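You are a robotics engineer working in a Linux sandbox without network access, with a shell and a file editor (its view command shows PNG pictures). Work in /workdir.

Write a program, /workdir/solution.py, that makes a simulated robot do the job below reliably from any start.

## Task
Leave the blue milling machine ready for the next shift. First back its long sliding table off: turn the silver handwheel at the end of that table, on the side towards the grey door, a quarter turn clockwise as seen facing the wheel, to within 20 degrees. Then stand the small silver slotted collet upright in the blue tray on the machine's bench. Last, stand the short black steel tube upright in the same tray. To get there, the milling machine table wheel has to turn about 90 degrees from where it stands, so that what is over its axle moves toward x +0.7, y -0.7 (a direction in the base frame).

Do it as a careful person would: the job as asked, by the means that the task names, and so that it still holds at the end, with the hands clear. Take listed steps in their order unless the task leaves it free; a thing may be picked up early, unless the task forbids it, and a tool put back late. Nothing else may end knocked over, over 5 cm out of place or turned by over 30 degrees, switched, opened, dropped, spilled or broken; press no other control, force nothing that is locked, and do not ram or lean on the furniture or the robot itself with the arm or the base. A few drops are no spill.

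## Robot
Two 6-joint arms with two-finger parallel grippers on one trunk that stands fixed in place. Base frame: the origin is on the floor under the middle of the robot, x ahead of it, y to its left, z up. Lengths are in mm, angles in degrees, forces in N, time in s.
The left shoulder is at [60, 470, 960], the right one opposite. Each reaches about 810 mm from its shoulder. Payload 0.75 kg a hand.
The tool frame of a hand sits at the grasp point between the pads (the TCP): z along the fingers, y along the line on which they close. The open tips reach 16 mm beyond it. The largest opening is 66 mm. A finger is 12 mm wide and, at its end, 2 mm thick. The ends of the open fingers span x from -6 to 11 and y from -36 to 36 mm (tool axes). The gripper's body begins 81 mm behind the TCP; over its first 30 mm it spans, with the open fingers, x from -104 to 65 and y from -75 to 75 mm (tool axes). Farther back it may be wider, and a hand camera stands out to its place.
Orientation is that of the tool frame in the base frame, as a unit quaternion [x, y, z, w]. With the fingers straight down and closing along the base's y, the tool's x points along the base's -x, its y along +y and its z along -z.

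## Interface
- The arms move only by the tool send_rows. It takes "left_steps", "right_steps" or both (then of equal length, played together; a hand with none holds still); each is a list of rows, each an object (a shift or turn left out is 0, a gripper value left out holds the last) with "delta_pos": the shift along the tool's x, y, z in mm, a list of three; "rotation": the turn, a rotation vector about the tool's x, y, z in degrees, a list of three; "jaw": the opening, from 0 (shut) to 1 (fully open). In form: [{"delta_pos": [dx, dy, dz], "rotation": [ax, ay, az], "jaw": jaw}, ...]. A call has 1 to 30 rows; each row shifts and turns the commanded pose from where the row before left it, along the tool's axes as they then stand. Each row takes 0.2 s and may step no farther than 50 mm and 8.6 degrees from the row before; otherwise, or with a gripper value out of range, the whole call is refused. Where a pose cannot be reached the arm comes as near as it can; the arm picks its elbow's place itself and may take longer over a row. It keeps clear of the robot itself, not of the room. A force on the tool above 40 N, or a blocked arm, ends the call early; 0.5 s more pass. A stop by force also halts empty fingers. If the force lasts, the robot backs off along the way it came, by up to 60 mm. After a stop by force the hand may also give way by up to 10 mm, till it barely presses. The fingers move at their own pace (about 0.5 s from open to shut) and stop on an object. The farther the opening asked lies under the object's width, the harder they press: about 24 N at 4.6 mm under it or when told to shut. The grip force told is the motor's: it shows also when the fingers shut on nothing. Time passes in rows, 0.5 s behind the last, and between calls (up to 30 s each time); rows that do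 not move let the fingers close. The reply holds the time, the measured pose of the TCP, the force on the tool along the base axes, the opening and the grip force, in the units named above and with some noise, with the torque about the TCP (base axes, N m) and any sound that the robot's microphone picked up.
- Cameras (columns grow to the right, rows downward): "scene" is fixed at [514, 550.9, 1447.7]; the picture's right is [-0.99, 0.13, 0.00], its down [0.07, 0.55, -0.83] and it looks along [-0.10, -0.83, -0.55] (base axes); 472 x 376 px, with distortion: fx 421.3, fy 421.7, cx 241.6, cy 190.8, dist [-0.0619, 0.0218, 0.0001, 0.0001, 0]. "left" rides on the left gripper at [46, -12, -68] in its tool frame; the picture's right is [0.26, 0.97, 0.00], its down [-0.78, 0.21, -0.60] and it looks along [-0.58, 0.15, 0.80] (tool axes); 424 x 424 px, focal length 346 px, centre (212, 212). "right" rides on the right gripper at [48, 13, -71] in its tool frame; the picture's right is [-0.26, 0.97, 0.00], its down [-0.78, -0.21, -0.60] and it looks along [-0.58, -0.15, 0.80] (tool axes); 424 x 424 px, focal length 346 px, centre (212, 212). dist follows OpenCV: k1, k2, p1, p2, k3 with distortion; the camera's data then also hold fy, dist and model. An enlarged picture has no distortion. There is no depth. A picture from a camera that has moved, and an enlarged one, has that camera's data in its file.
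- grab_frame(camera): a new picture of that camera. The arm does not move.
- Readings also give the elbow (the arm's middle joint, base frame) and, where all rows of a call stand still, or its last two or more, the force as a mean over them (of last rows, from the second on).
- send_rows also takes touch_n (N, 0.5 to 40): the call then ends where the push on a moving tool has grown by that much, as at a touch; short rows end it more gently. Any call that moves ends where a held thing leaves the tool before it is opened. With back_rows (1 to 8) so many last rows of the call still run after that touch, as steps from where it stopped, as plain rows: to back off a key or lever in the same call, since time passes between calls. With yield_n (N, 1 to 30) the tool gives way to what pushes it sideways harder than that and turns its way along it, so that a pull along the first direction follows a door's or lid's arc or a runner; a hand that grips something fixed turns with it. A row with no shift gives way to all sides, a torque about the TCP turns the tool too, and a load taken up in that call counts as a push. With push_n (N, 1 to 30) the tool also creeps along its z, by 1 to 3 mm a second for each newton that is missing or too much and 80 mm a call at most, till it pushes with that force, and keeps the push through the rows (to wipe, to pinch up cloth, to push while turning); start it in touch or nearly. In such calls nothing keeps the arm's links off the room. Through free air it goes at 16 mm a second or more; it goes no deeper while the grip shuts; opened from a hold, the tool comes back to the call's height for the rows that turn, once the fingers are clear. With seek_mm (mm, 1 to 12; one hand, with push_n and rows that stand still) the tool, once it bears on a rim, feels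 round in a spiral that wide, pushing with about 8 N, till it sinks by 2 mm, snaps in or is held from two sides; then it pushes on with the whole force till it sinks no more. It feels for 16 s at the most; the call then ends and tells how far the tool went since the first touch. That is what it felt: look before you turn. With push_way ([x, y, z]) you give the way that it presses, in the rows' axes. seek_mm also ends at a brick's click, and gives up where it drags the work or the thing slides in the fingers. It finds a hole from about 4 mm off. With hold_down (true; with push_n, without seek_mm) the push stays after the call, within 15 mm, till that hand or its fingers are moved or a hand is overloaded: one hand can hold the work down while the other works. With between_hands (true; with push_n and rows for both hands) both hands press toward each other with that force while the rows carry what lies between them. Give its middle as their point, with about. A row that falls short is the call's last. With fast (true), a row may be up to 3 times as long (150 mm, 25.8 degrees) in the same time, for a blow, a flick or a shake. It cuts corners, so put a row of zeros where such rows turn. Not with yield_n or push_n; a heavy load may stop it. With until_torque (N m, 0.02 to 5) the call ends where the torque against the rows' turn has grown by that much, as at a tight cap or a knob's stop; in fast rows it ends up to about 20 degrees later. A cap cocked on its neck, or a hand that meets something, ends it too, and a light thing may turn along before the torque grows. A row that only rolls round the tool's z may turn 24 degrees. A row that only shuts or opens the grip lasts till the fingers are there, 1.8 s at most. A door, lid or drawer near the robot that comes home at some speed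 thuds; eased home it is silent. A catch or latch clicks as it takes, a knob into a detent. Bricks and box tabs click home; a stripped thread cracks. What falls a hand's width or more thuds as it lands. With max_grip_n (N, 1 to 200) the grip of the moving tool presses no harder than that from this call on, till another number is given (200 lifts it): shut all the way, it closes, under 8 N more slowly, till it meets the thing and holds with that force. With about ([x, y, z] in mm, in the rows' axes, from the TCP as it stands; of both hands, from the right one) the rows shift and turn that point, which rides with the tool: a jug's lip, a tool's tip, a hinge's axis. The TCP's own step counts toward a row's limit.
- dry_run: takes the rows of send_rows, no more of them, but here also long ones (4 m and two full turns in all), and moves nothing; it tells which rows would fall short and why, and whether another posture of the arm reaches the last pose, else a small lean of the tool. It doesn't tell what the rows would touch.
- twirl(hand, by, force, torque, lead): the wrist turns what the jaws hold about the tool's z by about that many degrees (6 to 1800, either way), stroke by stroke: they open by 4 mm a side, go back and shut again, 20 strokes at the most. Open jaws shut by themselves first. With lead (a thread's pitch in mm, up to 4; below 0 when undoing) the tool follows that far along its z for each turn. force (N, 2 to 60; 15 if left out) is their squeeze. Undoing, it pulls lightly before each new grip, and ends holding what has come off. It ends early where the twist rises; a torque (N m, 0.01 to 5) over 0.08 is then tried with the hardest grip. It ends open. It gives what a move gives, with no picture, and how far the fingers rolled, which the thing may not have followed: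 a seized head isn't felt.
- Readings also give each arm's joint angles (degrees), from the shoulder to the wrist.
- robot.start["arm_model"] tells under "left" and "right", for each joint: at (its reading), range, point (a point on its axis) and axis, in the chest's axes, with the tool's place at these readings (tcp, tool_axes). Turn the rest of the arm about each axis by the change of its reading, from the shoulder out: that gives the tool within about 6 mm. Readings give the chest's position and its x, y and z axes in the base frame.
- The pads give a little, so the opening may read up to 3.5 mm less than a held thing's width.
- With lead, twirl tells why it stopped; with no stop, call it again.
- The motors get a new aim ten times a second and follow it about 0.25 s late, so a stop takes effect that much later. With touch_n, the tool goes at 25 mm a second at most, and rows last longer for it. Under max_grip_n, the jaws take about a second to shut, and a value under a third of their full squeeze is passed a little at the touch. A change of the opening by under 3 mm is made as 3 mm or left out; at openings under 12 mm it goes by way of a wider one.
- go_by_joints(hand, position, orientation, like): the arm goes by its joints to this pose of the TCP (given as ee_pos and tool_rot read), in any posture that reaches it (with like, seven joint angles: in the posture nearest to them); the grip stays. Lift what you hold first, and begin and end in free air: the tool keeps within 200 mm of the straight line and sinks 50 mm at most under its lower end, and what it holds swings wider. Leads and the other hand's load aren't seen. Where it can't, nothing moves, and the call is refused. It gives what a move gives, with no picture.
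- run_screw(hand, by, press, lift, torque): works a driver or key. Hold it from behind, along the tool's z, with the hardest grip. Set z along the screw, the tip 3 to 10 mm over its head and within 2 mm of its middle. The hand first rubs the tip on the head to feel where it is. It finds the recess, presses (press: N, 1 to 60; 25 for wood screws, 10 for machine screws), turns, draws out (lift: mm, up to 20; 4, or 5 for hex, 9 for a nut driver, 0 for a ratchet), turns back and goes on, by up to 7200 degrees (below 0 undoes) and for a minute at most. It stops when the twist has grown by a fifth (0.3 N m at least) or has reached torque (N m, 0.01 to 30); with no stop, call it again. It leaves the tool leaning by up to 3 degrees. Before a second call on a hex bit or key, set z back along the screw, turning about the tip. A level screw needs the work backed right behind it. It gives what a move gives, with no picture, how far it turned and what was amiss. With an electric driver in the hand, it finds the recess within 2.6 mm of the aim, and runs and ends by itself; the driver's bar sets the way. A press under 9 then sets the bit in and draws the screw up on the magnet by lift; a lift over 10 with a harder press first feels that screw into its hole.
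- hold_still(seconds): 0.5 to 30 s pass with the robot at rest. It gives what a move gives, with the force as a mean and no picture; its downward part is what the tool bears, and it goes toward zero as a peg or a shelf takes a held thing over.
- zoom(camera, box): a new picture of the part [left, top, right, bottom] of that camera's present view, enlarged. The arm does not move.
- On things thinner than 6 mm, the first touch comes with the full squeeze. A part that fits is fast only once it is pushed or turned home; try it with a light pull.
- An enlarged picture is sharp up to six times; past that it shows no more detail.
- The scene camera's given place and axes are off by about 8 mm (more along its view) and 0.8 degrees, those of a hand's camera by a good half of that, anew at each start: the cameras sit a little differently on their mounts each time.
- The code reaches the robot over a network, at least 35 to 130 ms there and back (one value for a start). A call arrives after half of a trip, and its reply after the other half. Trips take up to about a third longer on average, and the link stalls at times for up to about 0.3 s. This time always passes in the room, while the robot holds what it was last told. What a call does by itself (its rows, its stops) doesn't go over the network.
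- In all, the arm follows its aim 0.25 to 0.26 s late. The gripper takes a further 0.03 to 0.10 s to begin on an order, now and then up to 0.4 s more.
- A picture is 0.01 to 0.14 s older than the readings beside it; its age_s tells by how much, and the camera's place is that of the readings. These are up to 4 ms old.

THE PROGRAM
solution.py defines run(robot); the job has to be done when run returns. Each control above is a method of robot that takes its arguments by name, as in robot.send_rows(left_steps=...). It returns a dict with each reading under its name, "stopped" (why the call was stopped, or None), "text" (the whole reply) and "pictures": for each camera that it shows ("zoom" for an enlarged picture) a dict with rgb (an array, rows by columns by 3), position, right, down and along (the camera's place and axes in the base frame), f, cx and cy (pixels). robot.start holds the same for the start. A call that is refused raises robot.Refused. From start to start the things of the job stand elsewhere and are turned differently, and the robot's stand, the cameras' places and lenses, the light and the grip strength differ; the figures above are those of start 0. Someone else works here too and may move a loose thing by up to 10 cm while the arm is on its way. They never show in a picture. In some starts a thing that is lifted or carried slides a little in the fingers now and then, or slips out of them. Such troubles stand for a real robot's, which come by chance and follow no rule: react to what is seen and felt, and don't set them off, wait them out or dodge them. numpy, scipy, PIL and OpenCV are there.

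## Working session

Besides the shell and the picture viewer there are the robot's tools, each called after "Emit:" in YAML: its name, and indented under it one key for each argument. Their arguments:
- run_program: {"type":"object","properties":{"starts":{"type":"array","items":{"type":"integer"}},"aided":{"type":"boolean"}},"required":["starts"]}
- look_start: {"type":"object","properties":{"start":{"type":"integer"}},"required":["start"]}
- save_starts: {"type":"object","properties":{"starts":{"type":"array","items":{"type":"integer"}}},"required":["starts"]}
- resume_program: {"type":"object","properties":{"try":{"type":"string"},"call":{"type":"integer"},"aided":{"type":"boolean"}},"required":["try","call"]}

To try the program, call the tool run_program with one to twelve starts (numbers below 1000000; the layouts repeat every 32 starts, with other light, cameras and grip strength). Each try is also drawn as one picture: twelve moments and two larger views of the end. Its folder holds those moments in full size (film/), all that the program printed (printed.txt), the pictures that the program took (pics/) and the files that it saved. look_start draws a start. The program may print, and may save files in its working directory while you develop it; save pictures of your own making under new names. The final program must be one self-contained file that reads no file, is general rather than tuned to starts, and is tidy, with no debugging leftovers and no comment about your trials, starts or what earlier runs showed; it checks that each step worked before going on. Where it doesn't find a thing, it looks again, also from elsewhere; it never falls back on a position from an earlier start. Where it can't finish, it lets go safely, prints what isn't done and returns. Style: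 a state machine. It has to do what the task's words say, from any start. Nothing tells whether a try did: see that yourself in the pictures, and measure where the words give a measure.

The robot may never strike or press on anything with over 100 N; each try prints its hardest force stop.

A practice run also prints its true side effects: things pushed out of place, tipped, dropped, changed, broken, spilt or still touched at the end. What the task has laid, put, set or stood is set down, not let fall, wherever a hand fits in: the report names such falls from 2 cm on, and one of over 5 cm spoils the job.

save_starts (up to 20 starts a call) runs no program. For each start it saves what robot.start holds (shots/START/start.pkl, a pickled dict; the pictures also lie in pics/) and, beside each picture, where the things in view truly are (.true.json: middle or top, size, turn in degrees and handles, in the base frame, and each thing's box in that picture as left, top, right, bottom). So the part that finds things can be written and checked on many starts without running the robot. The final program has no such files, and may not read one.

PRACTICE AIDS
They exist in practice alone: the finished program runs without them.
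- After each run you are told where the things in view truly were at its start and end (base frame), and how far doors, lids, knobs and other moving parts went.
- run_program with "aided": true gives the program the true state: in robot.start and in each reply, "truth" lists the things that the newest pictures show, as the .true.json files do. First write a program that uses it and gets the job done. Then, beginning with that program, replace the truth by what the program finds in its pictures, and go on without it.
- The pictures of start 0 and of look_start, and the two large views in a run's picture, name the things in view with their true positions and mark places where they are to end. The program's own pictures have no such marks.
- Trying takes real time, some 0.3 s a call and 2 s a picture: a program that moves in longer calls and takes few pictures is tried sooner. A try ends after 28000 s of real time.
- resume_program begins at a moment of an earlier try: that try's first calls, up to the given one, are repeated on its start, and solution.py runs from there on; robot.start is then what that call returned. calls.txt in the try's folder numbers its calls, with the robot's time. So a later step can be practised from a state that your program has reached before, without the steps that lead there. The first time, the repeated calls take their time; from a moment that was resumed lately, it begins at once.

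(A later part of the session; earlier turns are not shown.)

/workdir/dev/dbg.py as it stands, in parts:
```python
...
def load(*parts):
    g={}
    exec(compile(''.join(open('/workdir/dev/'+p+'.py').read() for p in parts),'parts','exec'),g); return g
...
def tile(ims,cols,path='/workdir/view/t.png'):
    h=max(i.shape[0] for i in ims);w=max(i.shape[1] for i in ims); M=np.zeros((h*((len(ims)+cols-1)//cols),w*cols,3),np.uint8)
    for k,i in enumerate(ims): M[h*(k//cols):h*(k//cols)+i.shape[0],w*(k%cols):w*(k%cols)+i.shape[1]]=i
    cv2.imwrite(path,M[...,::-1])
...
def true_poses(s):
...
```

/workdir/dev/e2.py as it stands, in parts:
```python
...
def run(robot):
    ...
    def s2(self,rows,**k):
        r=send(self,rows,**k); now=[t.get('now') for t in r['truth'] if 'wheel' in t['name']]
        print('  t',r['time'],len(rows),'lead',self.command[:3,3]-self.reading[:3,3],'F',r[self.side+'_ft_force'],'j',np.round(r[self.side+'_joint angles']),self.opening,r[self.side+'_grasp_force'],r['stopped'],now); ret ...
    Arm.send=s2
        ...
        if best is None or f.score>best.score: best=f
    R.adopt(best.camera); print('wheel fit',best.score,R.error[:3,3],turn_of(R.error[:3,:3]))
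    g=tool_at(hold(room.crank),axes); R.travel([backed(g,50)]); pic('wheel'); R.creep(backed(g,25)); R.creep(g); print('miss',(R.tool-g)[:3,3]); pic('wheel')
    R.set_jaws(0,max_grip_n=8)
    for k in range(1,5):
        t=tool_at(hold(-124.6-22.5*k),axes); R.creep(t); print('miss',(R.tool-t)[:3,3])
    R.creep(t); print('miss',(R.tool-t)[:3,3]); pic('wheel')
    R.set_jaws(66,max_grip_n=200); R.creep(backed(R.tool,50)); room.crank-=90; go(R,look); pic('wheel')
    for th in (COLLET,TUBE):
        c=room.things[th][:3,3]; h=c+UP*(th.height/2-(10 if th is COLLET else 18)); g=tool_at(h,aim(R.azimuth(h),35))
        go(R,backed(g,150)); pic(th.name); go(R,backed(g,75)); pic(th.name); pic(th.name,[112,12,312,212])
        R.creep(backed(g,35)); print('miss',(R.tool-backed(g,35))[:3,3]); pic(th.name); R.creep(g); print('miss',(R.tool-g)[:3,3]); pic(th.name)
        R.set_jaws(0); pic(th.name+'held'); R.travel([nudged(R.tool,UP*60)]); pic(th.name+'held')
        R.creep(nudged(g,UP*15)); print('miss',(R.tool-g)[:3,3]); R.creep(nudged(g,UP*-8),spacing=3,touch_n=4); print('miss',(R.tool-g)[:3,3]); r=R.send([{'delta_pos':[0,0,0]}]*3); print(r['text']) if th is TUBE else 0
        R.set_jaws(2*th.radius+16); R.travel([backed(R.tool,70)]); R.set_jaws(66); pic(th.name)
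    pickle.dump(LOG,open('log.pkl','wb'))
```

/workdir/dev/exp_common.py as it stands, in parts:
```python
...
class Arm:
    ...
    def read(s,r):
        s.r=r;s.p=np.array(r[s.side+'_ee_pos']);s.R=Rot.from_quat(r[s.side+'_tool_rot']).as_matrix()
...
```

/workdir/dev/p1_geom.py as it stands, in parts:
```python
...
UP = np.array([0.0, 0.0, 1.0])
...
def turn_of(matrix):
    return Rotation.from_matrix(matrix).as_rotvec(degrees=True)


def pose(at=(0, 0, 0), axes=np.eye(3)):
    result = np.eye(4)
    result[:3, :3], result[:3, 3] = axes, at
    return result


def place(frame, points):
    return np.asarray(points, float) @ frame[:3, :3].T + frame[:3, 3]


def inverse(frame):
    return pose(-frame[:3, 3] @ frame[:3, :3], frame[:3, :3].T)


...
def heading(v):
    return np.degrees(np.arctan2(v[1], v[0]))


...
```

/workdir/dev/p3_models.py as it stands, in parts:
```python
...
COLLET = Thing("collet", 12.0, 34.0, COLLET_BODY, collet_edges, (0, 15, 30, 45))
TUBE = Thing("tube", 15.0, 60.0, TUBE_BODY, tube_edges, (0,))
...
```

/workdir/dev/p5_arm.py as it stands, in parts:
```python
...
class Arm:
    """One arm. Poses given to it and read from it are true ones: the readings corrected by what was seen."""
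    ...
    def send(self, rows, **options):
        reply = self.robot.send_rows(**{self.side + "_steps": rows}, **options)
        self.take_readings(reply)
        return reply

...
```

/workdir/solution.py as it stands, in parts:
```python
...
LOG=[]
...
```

View /workdir/view/t.png

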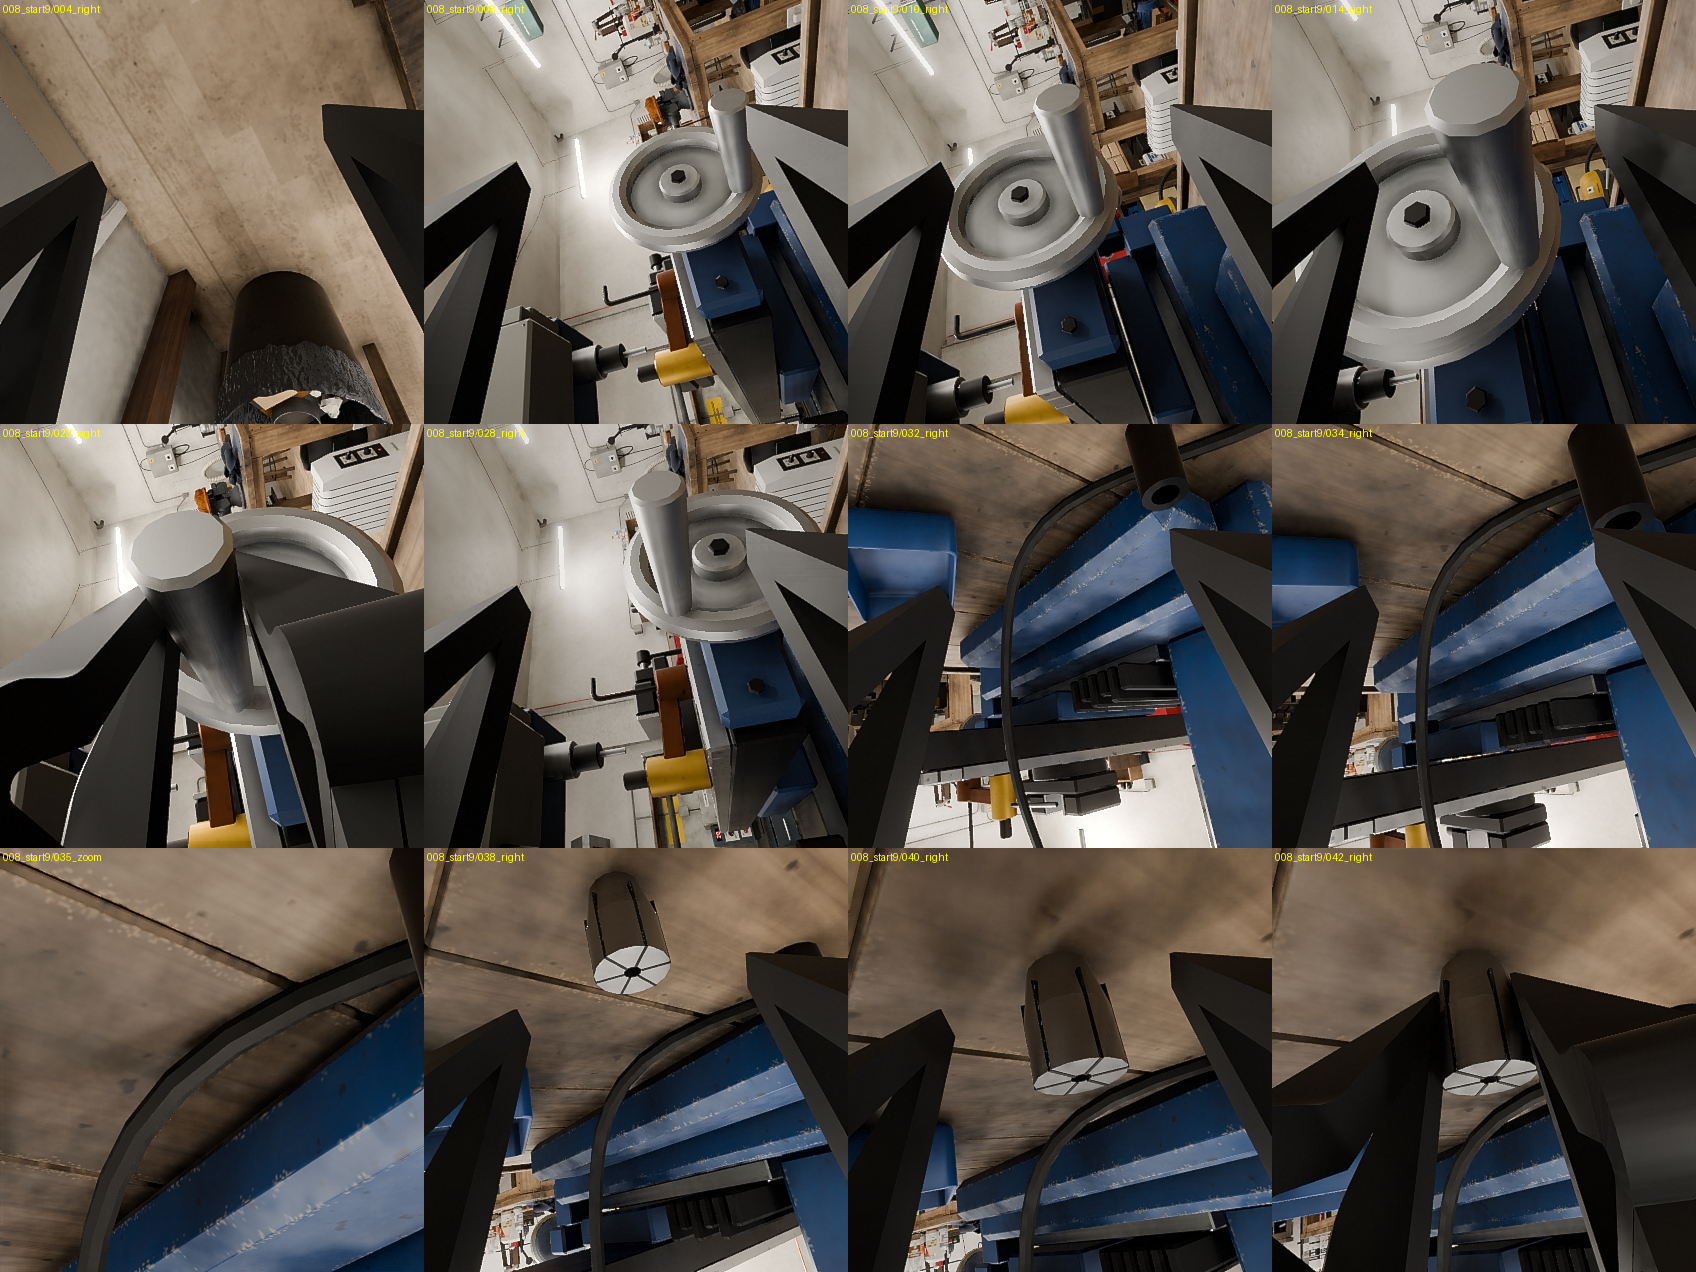

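View /workdir/view/u.png

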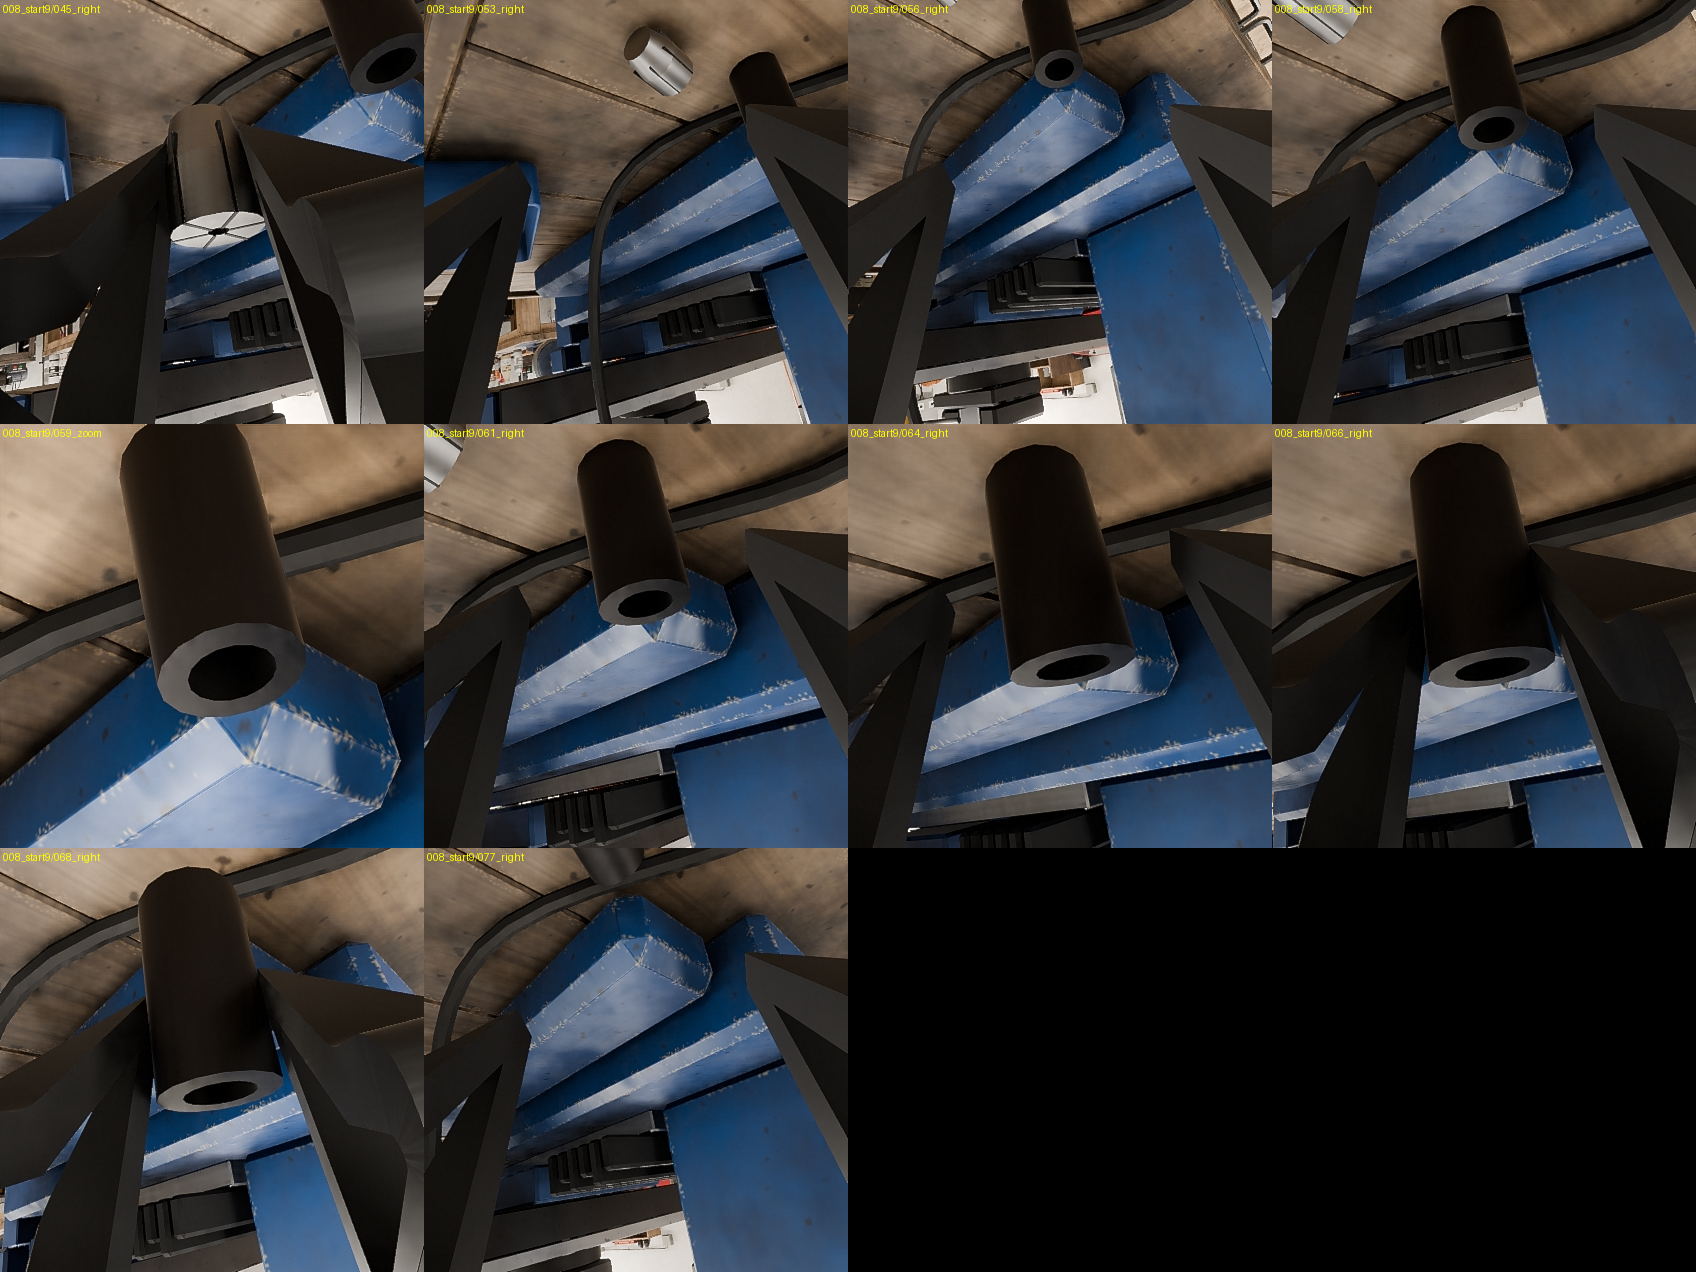

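```bash
cd /workdir; grep -n "stopped" runs/008_start9/printed.txt | cut -c100-900; cat dev/e1.py dev/exp_common.py; cat runs/007_start9/printed.txt | head -60 | cut -c1-300; python3 -c "
import pickle
s=pickle.load(open('shots/9/start.pkl','rb')); print(s.keys()); print(s['arm_model']['right']); print(s['text'])"
```

```text
83.] 16.1 7.5 stopped in row 4 (right hand): the force on the tool passed its limit at 40 N (the readings are from after the stop); the commanded pose is now the measured one [16.6, -0.0]
9.] 16.9 10.3 stopped in row 5 (right hand): the force on the tool passed its limit at 40 N (the readings are from after the stop); the commanded pose is now the measured one [29.9, -0.0]
 20.9 32.7 stopped in row 4 (right hand): the force on the tool changed by as much as was asked; the commanded pose now lies on the row's line, as far along as the tool got [95.6]
 31.7 33.1 stopped in row 5 (right hand): the force on the tool changed by as much as was asked; the commanded pose now lies on the row's line, as far along as the tool got [95.6]
def run(robot):
    Rm,o=mframe(robot.start); M=lambda x,y,z:o+Rm@[x,y,z]
    a=Arm(robot,'right')
    for i in range(3): r=a.rows([{'delta_pos':[0,0,0]}]*3,'still')
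    print(r['text'])
    a.go([330,-520,1080],tool_axes(-10,10),'floor')
    for j in (1,.75,.5,.25,0):
        a.rows([{'jaw':j}]*4,'jaw'); r=a.pic('jaw%g'%j)
        if j in (1,.5):
            a.pic('jawz',[0,120,212,332]); a.pic('jawz',[212,60,424,272])
    print(r['text'])
    a.rows([{'jaw':1}]*4,'jaw')
    for (x,y,z,pitch,da) in [(-400,-30,1080,0,0),(-400,-30,1080,20,0),(-400,-30,1080,40,0),(-330,-30,980,40,0),(-330,-30,980,15,0),(-330,-30,980,15,25),(-330,-30,980,15,-25),(-260,-20,960,45,0),(-260,-20,960,30,0),(-330,-30,1080,30,0),(-400,-30,1080,0,0),(-250,-200,1100,50,0),(-200,-150,1060,60,0)]:
        p=M(x,y,z); a.go(p,tool_axes(a.az(p)+da,pitch),'view',tail=2); a.pic('v')
    pickle.dump((robot.start,LOG),open('log.pkl','wb'))
import numpy as np, pickle
from scipy.spatial.transform import Rotation as Rot
LOG=[]
def tool_axes(az,pitch):
    a,p=np.radians([az,pitch]); h=np.array([np.cos(a),np.sin(a),0]); z=h*np.sin(p)-np.array([0,0,1.])*np.cos(p)
    y=np.array([-h[1],h[0],0]); return np.c_[np.cross(y,z),y,z]
class Arm:
    def __init__(s,robot,side):
        s.robot=robot;s.side=side;s.read(robot.start);s.cp,s.cR=s.p.copy(),s.R.copy()
        s.sh=np.array([60,470 if side=='left' else -470,960.])
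    def read(s,r):
        s.r=r;s.p=np.array(r[s.side+'_ee_pos']);s.R=Rot.from_quat(r[s.side+'_tool_rot']).as_matrix()
    def az(s,p): return np.degrees(np.arctan2(p[1]-s.sh[1],p[0]-s.sh[0]))
    def rows(s,rows,tag='',**k):
        r=s.robot.send_rows(**{s.side+'_steps':rows},**k); s.read(r); LOG.append((tag,s.side,s.cp.copy(),s.cR.copy(),r))
        print(tag,'t',r['time'],'err',(s.p-s.cp).round(1),np.degrees(Rot.from_matrix(s.R@s.cR.T).as_rotvec()).round(1),'F',r[s.side+'_ft_force'],'j',r[s.side+'_joint angles'],r[s.side+'_opening'],r[s.side+'_grasp_force'],r['stopped'],list(r.get('pictures',{})))
        return r
    def go(s,p,R=None,tag='',step=25,turn=6,tail=0,jaw=None,**k):
        p=np.array(p,float); R=s.cR if R is None else R
        rv=Rot.from_matrix(s.cR.T@R).as_rotvec(); n=int(max(1,np.ceil(np.linalg.norm(p-s.cp)/step),np.ceil(np.degrees(np.linalg.norm(rv))/turn)))
        n=min(n,30-tail); rows=[]
        for i in range(n):
            Ri=s.cR@Rot.from_rotvec(rv*i/n).as_matrix()
            rows.append(dict(delta_pos=(Ri.T@(p-s.cp)/n).tolist(),rotation=np.degrees(rv/n).tolist()))
        rows+=[{'delta_pos':[0,0,0]} for _ in range(tail)]
        if jaw is not None: rows[0]['jaw']=jaw
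        s.cp,s.cR=p,R
        return s.rows(rows,tag,**k)
    def pic(s,tag,box=None,cam=None):
        cam=cam or s.side
        r=s.robot.zoom(camera=cam,box=box) if box else s.robot.grab_frame(camera=cam)
        LOG.append((tag,s.side,s.p.copy(),s.R.copy(),r)); return r
def mframe(st):
    w=[t for t in st['truth'] if 'wheel' in t['name']][0]
    a=np.array(w['axis'],float);a/=np.linalg.norm(a); x=np.cross(a,[0,0,1.]); o=np.array(w['pivot'],float);o[2]=0
    return np.c_[x,a,[0,0,1.]],o
still t 1.2 err [0. 0. 0.] [-0.1 -0.   0. ] F [-2.0, -3.5, -2.6] j [38.1, -3.0, 0.0, 90.2, 0.1, 93.3, 38.0] 66.0 0.1 None []
still t 2.3 err [0.  0.  0.1] [-0.1 -0.   0. ] F [-1.3, -1.9, -1.8] j [38.1, -3.0, 0.0, 90.2, 0.1, 93.3, 38.0] 66.0 0.1 None []
still t 3.5 err [0.  0.1 0.1] [-0.1 -0.   0. ] F [-0.1, -2.1, -1.7] j [38.1, -3.0, 0.0, 90.1, 0.1, 93.3, 38.0] 66.0 0.0 None []
time: 3.5
left_ee_pos: [283.3, 59.5, 1075.2]
left_tool_rot: [0.001, 1.0, 0.006, -0.001]
left_ft_force: [3.1, -5.4, 4.2]
left_mean force: [3.26, -5.8, 4.38]
left_wrist_torque: [0.25, 0.13, 0.01]
left_opening: 66.0
left_grasp_force: 0.1
left_joint angles: [61.5, 24.1, 0.0, 53.2, -0.2, 103.3, 61.3]
left_elbow: [144.1, 314.0, 1208.9]
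right_ee_pos: [328.6, -258.7, 1078.1]
right_tool_rot: [-0.001, 1.0, -0.002, -0.003]
right_ft_force: [-0.1, -2.1, -1.7]
right_mean force: [-1.06, -1.9, -1.59]
right_wrist_torque: [0.13, 0.02, 0.01]
right_opening: 66.0
right_grasp_force: 0.0
right_joint angles: [38.1, -3.0, 0.0, 90.1, 0.1, 93.3, 38.0]
right_elbow: [94.1, -443.1, 1263.0]
right joints allow a turn about the tool's z of: [130.0, -210.0]
chest position: [-0.1, 0.2, 960.0]
chest axes: [[1.0, 0.0, 0.0], [0.0, 1.0, 0.0], [0.0, 0.0, 1.0]]
floor t 6.2 err [ 0.7  1.3 -3.9] [0.7 1.  0.3] F [11.3, -1.6, 6.3] j [-10.7, -21.7, 0.0, 109.2, 0.6, 83.6, -0.9] 66.0 0.1 None []
jaw t 7.6 err [ 0.6  0.1 -3.8] [0.7 1.  0.1] F [10.2, -0.3, 4.5] j [-11.0, -21.7, 0.0, 109.3, 0.7, 83.5, -1.1] 66.0 0.1 None []
jaw t 9.2 err [ 0.6  0.2 -3.9] [0.7 0.8 0. ] F [11.1, -1.6, 6.7] j [-11.0, -21.7, 0.0, 109.3, 0.7, 83.4, -1.1] 49.9 0.0 None []
jaw t 10.8 err [ 0.6  0.2 -4.1] [0.7 0.7 0. ] F [11.6, -1.6, 5.7] j [-11.0, -21.8, 0.0, 109.4, 0.8, 83.4, -1.1] 33.0 0.0 None []
jaw t 12.5 err [ 0.7 -0.1 -4.1] [0.7 0.7 0.1] F [11.5, -0.9, 6.2] j [-11.1, -21.8, 0.0, 109.5, 0.8, 83.3, -1.2] 16.9 0.0 None []
jaw t 14.1 err [ 0.5 -0.3 -4.2] [0.6 0.7 0.1] F [6.4, -2.8, 0.1] j [-11.1, -21.8, 0.0, 109.5, 0.7, 83.2, -1.2] 0.0 25.5 None []
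taken
jaw t 15.9 err [ 0.5 -0.5 -4.1] [0.6 0.7 0.1] F [6.7, -2.4, 1.0] j [-11.0, -21.9, 0.0, 109.5, 0.6, 83.2, -1.2] 66.0 0.0 None []
view t 19.7 err [-0.1 -1.3  1.1] [ 0.2 -0.2 -0.4] F [-18.0, -14.4, -12.1] j [39.5, 20.1, 0.0, 58.5, 0.0, 101.2, 0.2] 66.0 0.1 None []
view t 21.5 err [  3.4   1.7 -11.2] [-1.2  1.4 -0.2] F [16.5, 13.4, 7.6] j [39.6, 7.1, 0.0, 81.3, -0.2, 73.4, 0.2] 66.0 0.0 None []
view t 23.3 err [ 2.3  2.2 -9.7] [-1.1  1.1  0.2] F [14.0, 10.7, 5.4] j [39.7, -4.5, 0.0, 101.6, -0.1, 44.5, -0.1] 66.0 0.1 None []
view t 25.3 err [-3.7 -0.9  2.4] [-0.1  0.2  0. ] F [-7.3, -5.1, 1.6] j [34.8, 8.1, 0.0, 104.0, -0.1, 28.1, 0.1] 66.0 0.1 None []
view t 27.2 err [-2.2 -0.3  2.2] [0.1 0.1 0.3] F [-17.6, -10.7, -5.1] j [34.7, 20.4, 0.0, 78.2, 0.1, 66.4, -0.2] 66.0 0.0 None []
view t 29.3 err [-1.4  0.   1.7] [ 0.1 -0.2  0. ] F [-13.9, -7.6, -3.1] j [32.0, 21.5, 0.0, 76.8, 7.4, 68.4, -29.5] 66.0 0.0 None []
view t 32.1 err [-0.7 -2.   1.6] [ 0.1  0.2 -0.1] F [-13.5, -10.4, -2.4] j [37.1, 21.6, 0.0, 76.5, -7.2, 68.8, 29.5] 66.0 0.0 None []
view t 34.5 err [-0.1  1.9 -8.3] [-0.6  1.2 -0.2] F [10.3, 8.1, 2.6] j [31.7, 21.1, 0.0, 93.0, -0.7, 22.3, 1.0] 66.0 0.0 None []
view t 36.0 err [-2.1 -0.1  1.7] [ 0.  -0.1 -0.1] F [-18.4, -9.6, -3.7] j [31.6, 25.1, 0.0, 78.7, -0.1, 46.1, 0.2] 66.0 0.0 None []
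view t 38.2 err [  1.8   0.4 -19.1] [-1.2  1.8 -0.5] F [3.0, 0.8, -7.2] j [34.6, 11.6, 0.0, 79.2, -0.1, 61.4, 0.4] 66.0 0.0 None []
view t 40.4 err [-0.6 -1.5  2.2] [ 0.1 -0.3 -0.4] F [-16.2, -14.4, -12.7] j [39.6, 20.0, 0.0, 58.5, -0.1, 101.3, 0.2] 66.0 0.0 None []
view t 43.4 err [  2.9   3.2 -13.1] [-0.3  1.8  0.2] F [16.6, 4.9, 3.7] j [13.8, 2.3, 0.0, 94.8, 0.0, 34.8, 0.2] 66.0 0.0 None []
view t 45.2 err [-2.2 -2.9  1.5] [ 0.1  0.6 -0.5] F [-11.3, -4.3, 0.5] j [17.0, 10.3, 0.0, 95.5, -0.5, 14.9, 0.8] 66.0 0.0 None []
dict_keys(['stopped', 'text', 'time', 'left_ee_pos', 'left_tool_rot', 'left_ft_force', 'left_wrist_torque', 'left_opening', 'left_grasp_force', 'left_joint angles', 'left_elbow', 'right_ee_pos', 'right_tool_rot', 'right_ft_force', 'right_wrist_torque', 'right_opening', 'right_grasp_force', 'right_joint angles', 'right_elbow', 'chest position', 'chest axes', 'pictures', 'arm_model'])
{'at': [38.08, -3.04, 0.0, 90.18, 0.17, 93.29, 37.99], 'range': [[-175.0, 175.0], [-104.0, 70.0], [0.0, 0.0], [2.0, 178.0], [-175.0, 175.0], [-105.0, 126.0], [-175.0, 175.0]], 'point': [[60.0, -470.0, -48.0], [60.0, -470.0, 0.0], [60.0, -470.0, 0.0], [94.3, -443.1, 302.7], [251.5, -319.9, 312.7], [330.1, -258.3, 317.7], [329.3, -258.6, 213.0]], 'axis': [[0.0, 0.0, 1.0], [-0.6168, 0.7871, 0.0], [0.0, 0.0, 0.0], [-0.6168, 0.7871, 0.0], [0.7861, 0.6161, 0.0499], [-0.6169, 0.787, 0.0029], [-0.0077, -0.0023, -1.0]], 'slides': [False, False, False, False, False, False, False], 'tcp': [328.7, -258.8, 118.0], 'tool_axes': [[-1.0, -0.0009, 0.0069], [-0.001, 1.0, -0.0023], [-0.0069, -0.0023, -1.0]]}
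time: 0.0
left_ee_pos: [283.2, 59.6, 1075.5]
left_tool_rot: [0.001, 1.0, 0.006, -0.002]
left_ft_force: [0.5, -1.9, 0.5]
left_wrist_torque: [0.05, 0.04, 0.02]
left_opening: 66.0
left_grasp_force: 0.1
left_joint angles: [61.5, 24.1, 0.0, 53.2, -0.2, 103.4, 61.3]
left_elbow: [144.1, 314.0, 1208.9]
right_ee_pos: [328.6, -258.8, 1078.0]
right_tool_rot: [-0.001, 1.0, -0.001, -0.003]
right_ft_force: [0.5, 0.6, 0.2]
right_wrist_torque: [-0.04, 0.0, -0.03]
right_opening: 66.0
right_grasp_force: 0.1
right_joint angles: [38.1, -3.0, 0.0, 90.2, 0.2, 93.3, 38.0]
right_elbow: [94.1, -443.1, 1263.0]
chest position: [-0.1, 0.2, 960.0]
chest axes: [[1.0, 0.0, 0.0], [0.0, 1.0, 0.0], [0.0, 0.0, 1.0]]
```

```bash
cd /workdir/dev; python3 - <<'E'
s=open('e2.py').read()
s=s.replace("r['stopped'],now); return r","now,[l for l in r['text'].split('\\n') if not l.startswith(('time','left_','right_','chest','right joints','left joints'))]); return r")
s=s.replace("    for th in (COLLET,TUBE):","    return\n    for th in (COLLET,TUBE):")
open('e3.py','w').write(s)
E
cat p1_geom.py p2_vision.py p3_models.py p4_find.py p5_arm.py p6_room.py e3.py > ../solution.py
```

```text
(no output)
```

Emit:
run_program:
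  starts: [9]
  aided: true

```text
start 9: the program ran to its end; ended at 40 s after 22 calls; force stops 0; side effects: none; picture: runs/009_start9/film.png
truly, at the start (base frame, mm): milling machine table wheel middle [807.0, -152.0, 1046.0], turned to -0.0 degrees (shut -7200.0, open 7200.0); collet middle [379.0, -128.0, 867.0], turned 77.0 degrees; out tray top [611.0, -129.0, 855.0], turned 18.0 degrees; steel spacer middle [373.0, -17.0, 880.0], turned 88.0 degrees; dispatch tray middle [611.0, -129.0, 871.0], turned 18.0 degrees
truly, at the end (base frame, mm): milling machine table wheel middle [806.0, -152.0, 1052.0], turned to 81.6 degrees (shut -7200.0, open 7200.0); collet middle [379.0, -128.0, 867.0], turned 77.0 degrees; out tray top [611.0, -129.0, 855.0], turned 18.0 degrees; steel spacer middle [373.0, -17.0, 880.0], turned 88.0 degrees; dispatch tray middle [611.0, -129.0, 871.0], turned 18.0 degrees; aluminium block middle [470.0, 580.0, 870.0], turned -80.0 degrees
truly, parts that move: milling machine table wheel turns from -7200 (shut) to 7200 (open) degrees: -0 at the start, -0 to 82.8 on the way, 81.6 at the end; milling machine cross wheel turns from -2400 (shut) to 4800 (open) degrees: -0 at the start, -0 to -0 on the way, -0 at the end; milling machine table slides from -60 (shut) to 60 (open) mm: -0 at the start, -0 to 0.7 on the way, 0.7 at the end; milling machine vice jaw slides from -1 (shut) to 46 (open) mm: 0 at the start, 0 to 0 on the way, 0 at the end
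lead [6.6 5.8 0.8] F [-16.8, -4.6, 1.1] j [  16.   25.    0.   90. -176.   19.   90.] 66.0 0.0 [-0.0] ['right hand out of reach, approached as far as the arm can: row 30 (row 30: joint 4 at its end (1 is at the shoulder); short by 6.0 mm and 2.0 degrees)']
  t 16.9 2 lead [12.7 16.  -0.1] F [-15.5, -5.0, 2.2] j [  17.   26.    0.   90. -176.   20.   89.] 66.0 0.1 [-0.0] ['right hand out of reach, approached as far as the arm can: row 1 (row 1: joint 4 at its end (1 is at the shoulder); short by 11.0 mm and 4.0 degrees)']
wheel fit 0.4624625635951931 [-0.2 -3.2  5.1] [ 3.3 -0.3  3.6]
  t 19.9 5 lead [10.3 17.4 -1.5] F [-20.3, -7.3, -0.2] j [  21.   36.    0.   78. -160.   17.   70.] 66.0 0.1 [-0.0] []
  t 21.9 7 lead [ 8.6 17.8 -0. ] F [-19.9, -6.6, 3.2] j [  20.   46.    0.   64. -175.   14.   82.] 66.0 0.1 [-0.0, -0.0] []
  t 23.2 4 lead [ 7.3 18.5  0.9] F [-28.6, -9.5, 0.2] j [  20.   52.    0.   52. -172.    9.   79.] 66.0 0.1 [-0.0, -0.0] []
miss [ 1.3 -0.8 -0.9]
  t 27.6 3 lead [ 7.4 16.6  3.1] F [-8.5, -1.6, 2.7] j [  20.   52.    0.   52. -176.    9.   83.] 17.2 6.6 [0.3, -0.0] []
  t 28.9 4 lead [ 2.5 16.8 12.1] F [36.4, 11.1, 2.0] j [  21.   49.    0.   56. -175.   10.   82.] 17.6 7.7 [12.9, -0.0] []
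miss [ 4.9 -0.1 -9.1]
  t 30.5 5 lead [-0.1 17.1 28.7] F [33.7, 10.3, -5.1] j [  21.   46.    0.   59. -175.    9.   82.] 18.5 10.6 [26.5, -0.0] []
miss [  2.7  -0.3 -16.7]
  t 32.2 6 lead [-1.8 17.1 61.3] F [-14.4, -2.1, -16.4] j [  21.   46.    0.   58. -176.    4.   83.] 18.5 10.1 [28.9, -0.0] []
miss [  1.8   0.1 -33. ]
  t 34.0 8 lead [-2.1 14.4 69.4] F [-7.1, -0.9, -1.4] j [  21.   46.    0.   53. -171.    3.   78.] 15.6 6.7 [82.8, -0.0] ['stopped in row 5 (right hand): the held thing left the tool; the commanded pose is now the measured one']
miss [ 0.3  2.7 -8.1]
  t 35.2 3 lead [ 0.  -3.4  9. ] F [14.2, 2.4, -2.5] j [  21.   46.    0.   53. -168.    2.   74.] 16.1 8.0 [81.6, -0.0] []
miss [-0.   3.4 -9. ]
  t 36.8 3 lead [-0.1 -2.5  9.4] F [21.4, -0.4, -2.0] j [  21.   46.    0.   53. -163.    2.   69.] 66.0 0.1 [81.6] []
  t 38.9 8 lead [-3.3 -1.5 17.5] F [24.8, 9.2, -1.6] j [  21.   35.    0.   73. -175.   11.   81.] 66.0 0.1 [81.6] []
route 1 (array([58.5]), array([0.1]))
  t 39.7 4 lead [-18.5 -45.4  -4.6] F [24.7, 9.0, -1.3] j [  21.   34.    0.   75. -176.   12.   82.] 66.0 0.0 [81.6] ['right hand out of reach, approached as far as the arm can: row 1 (row 1: joint 4 at its end (1 is at the shoulder); short by 11.0 mm and 1.0 degrees)']
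```

```bash
cd /workdir/dev; cat > kin.py <<'E'
class Kin:
    def __init__(self,start,side):
        joints = np.array(start["arm_model"][side]["point"])
        self.shoulder = joints[1] + start["chest position"]
        self.upper, self.fore = np.linalg.norm(joints[3] - joints[1]), np.linalg.norm(joints[5] - joints[3])
        self.hand = np.linalg.norm(start["arm_model"][side]["tcp"] - joints[5])
    def joints(self, tools):
        tools=np.asarray(tools).reshape(-1,4,4)
        span = tools[:, :3, 3] - self.hand * tools[:, :3, 2] - self.shoulder
        length = np.linalg.norm(span, axis=1)
        swing = np.arctan2(span[:, 1], span[:, 0])
        rise = np.arcsin(span[:, 2] / length) + np.arccos(np.clip((self.upper ** 2 + length ** 2 - self.fore ** 2) / (2 * self.upper * length), -1, 1))
        elbow = np.arccos(np.clip((length ** 2 - self.upper ** 2 - self.fore ** 2) / (2 * self.upper * self.fore), -1, 1))
        forearm = Rotation.from_euler("ZY", np.c_[swing, np.pi / 2 - rise + elbow])
        wrist = (forearm.inv() * Rotation.from_matrix(tools[:, :3, :3])).as_euler("ZYZ")
        return np.degrees(np.c_[swing, rise, elbow, wrist])
    def tools(self, joints):
        j=np.radians(np.asarray(joints).reshape(-1,6))
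        upper = Rotation.from_euler("ZY", np.c_[j[:,0], np.pi / 2 - j[:,1]])
        forearm = Rotation.from_euler("ZY", np.c_[j[:,0], np.pi / 2 - j[:,1]+j[:,2]])
        axes=(forearm*Rotation.from_euler("ZYZ",j[:,3:])).as_matrix()
        T=np.tile(np.eye(4),(len(j),1,1)); T[:,:3,:3]=axes
        T[:,:3,3]=self.shoulder+upper.apply(UP*self.upper)+forearm.apply(UP*self.fore)+axes[:,:,2]*self.hand
        return T
E
cat > e4.py <<'E'
import pickle
def run(robot):
    np.set_printoptions(suppress=True,precision=2,linewidth=200)
    R=Arm(robot,'right'); K=Kin(robot.start,'right'); LOG=[]
    def play(cmds,tag):
        before=R.reading
        cmds=list(cmds)+[cmds[-1]]
        for first in range(0,len(cmds),30):
            rows=[]
            for c in cmds[first:first+30]:
                st=inverse(R.command)@c; rows.append({"delta_pos": st[:3, 3].tolist(), "rotation": turn_of(st[:3, :3]).tolist()}); R.command=c
            r=R.send(rows)
        notes=[l for l in r['text'].split('\n') if not l.startswith(('time','left_','right_','chest','right joints','left joints'))]
        q=K.joints(R.reading)[0]
        LOG.append(dict(tag=tag,cmd=R.command,before=before,read=R.reading,F=r['right_ft_force'],M=r['right_wrist_torque'],j=r['right_joint angles'],notes=notes))
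        print(tag,'q',q.round(1),'dq',(q-K.joints(before)[0]).round(1),'lag',K.joints(R.command)[0]-q,'F',r['right_ft_force'],notes)
        if r['stopped']: R.command=R.reading
    def jmove(q,tag,rate=4):
        a=K.joints(R.command)[0]; T=K.tools(np.linspace(a,q,50)); L=np.linalg.norm(np.diff(T[:,:3,3],axis=0),axis=1).sum()
        n=int(max(np.abs(q-a).max()/rate,L/(rate*6)))+1; play(K.tools(np.linspace(a,q,n+1)[1:]),tag)
    rng=np.random.default_rng(1)
    print(K.joints(R.reading),robot.start['right_joint angles'])
    jmove(np.array([-20,95,95,0,80,0.]),'out')
    for base in ([-25,70,85,0,50,0],[-25,55,70,10,40,0],[-25,35,40,0,35,0],[-25,28,38,-120,22,30]):
        base=np.array(base,float); jmove(base,'base')
        for k in range(8):
            s=rng.choice([-1,1],6); jmove(base-s*3,'a'); jmove(base+s*3,'b',1)
        for k in range(6): jmove(K.joints(R.command)[0]+np.array([1,-1,1,1,1,1])*.4*(1 if k<3 else -1)*(1 if k<3 else 2),'small',1)
    pickle.dump((K.__dict__,LOG),open('log.pkl','wb'))
E
cat p1_geom.py p2_vision.py p3_models.py p4_find.py p5_arm.py p6_room.py kin.py e4.py > ../solution.py; python3 - <<'E'
import sys; sys.path.insert(0,'/workdir/dev')
from dbg import *
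globals().update(load('p1_geom','kin'))
st=pickle.load(open('/workdir/shots/9/start.pkl','rb')); K=Kin(st,'right'); P=pose(st['right_ee_pos'],Rotation.from_quat(st['right_tool_rot']).as_matrix())
q=K.joints(P); print(q,st['right_joint angles'],K.__dict__, np.abs(K.tools(q)[0]-P).max())
for s in range(32):
    T=true_poses(s); print(s,place(inverse(T['mill']),K.shoulder)[:2].round(),round(heading(T['mill'][:,0])),end=' | ')
E
```

```text
[[38.07 81.87 79.01  0.12 93.2  37.96]] [38.1, -3.0, 0.0, 90.2, 0.2, 93.3, 38.0] {'shoulder': array([  59.9, -469.8,  960. ]), 'upper': np.float64(305.8224811880251), 'fore': np.float64(299.962797693314), 'hand': np.float64(199.70553322329354)} 1.1368683772161603e-13
0 [-386. -590.] -45 | 1 [-750. -320.] 0 | 2 [-750. -320.] 0 | 3 [-750. -320.] 0 | 4 [-700. -270.] 0 | 5 [-436. -440.] -45 | 6 [-386. -490.] -45 | 7 [-386. -490.] -45 | 8 [-750. -320.] 0 | 9 [-750. -320.] 0 | 10 [-386. -490.] -45 | 11 [-700. -320.] 0 | 12 [-700. -270.] 0 | 13 [-386. -490.] -45 | 14 [-386. -590.] -45 | 15 [-386. -490.] -45 | 16 [-750. -320.] 0 | 17 [-750. -270.] 0 | 18 [-750. -320.] 0 | 19 [-386. -590.] -45 | 20 [-435. -340.] -45 | 21 [-436. -440.] -45 | 22 [-386. -590.] -45 | 23 [-750. -320.] 0 | 24 [-750. -320.] 0 | 25 [-700. -320.] 0 | 26 [-700. -270.] 0 | 27 [-386. -590.] -45 | 28 [-386. -590.] -45 | 29 [-386. -490.] -45 | 30 [-750. -320.] 0 | 31 [-700. -270.] 0 | 
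```

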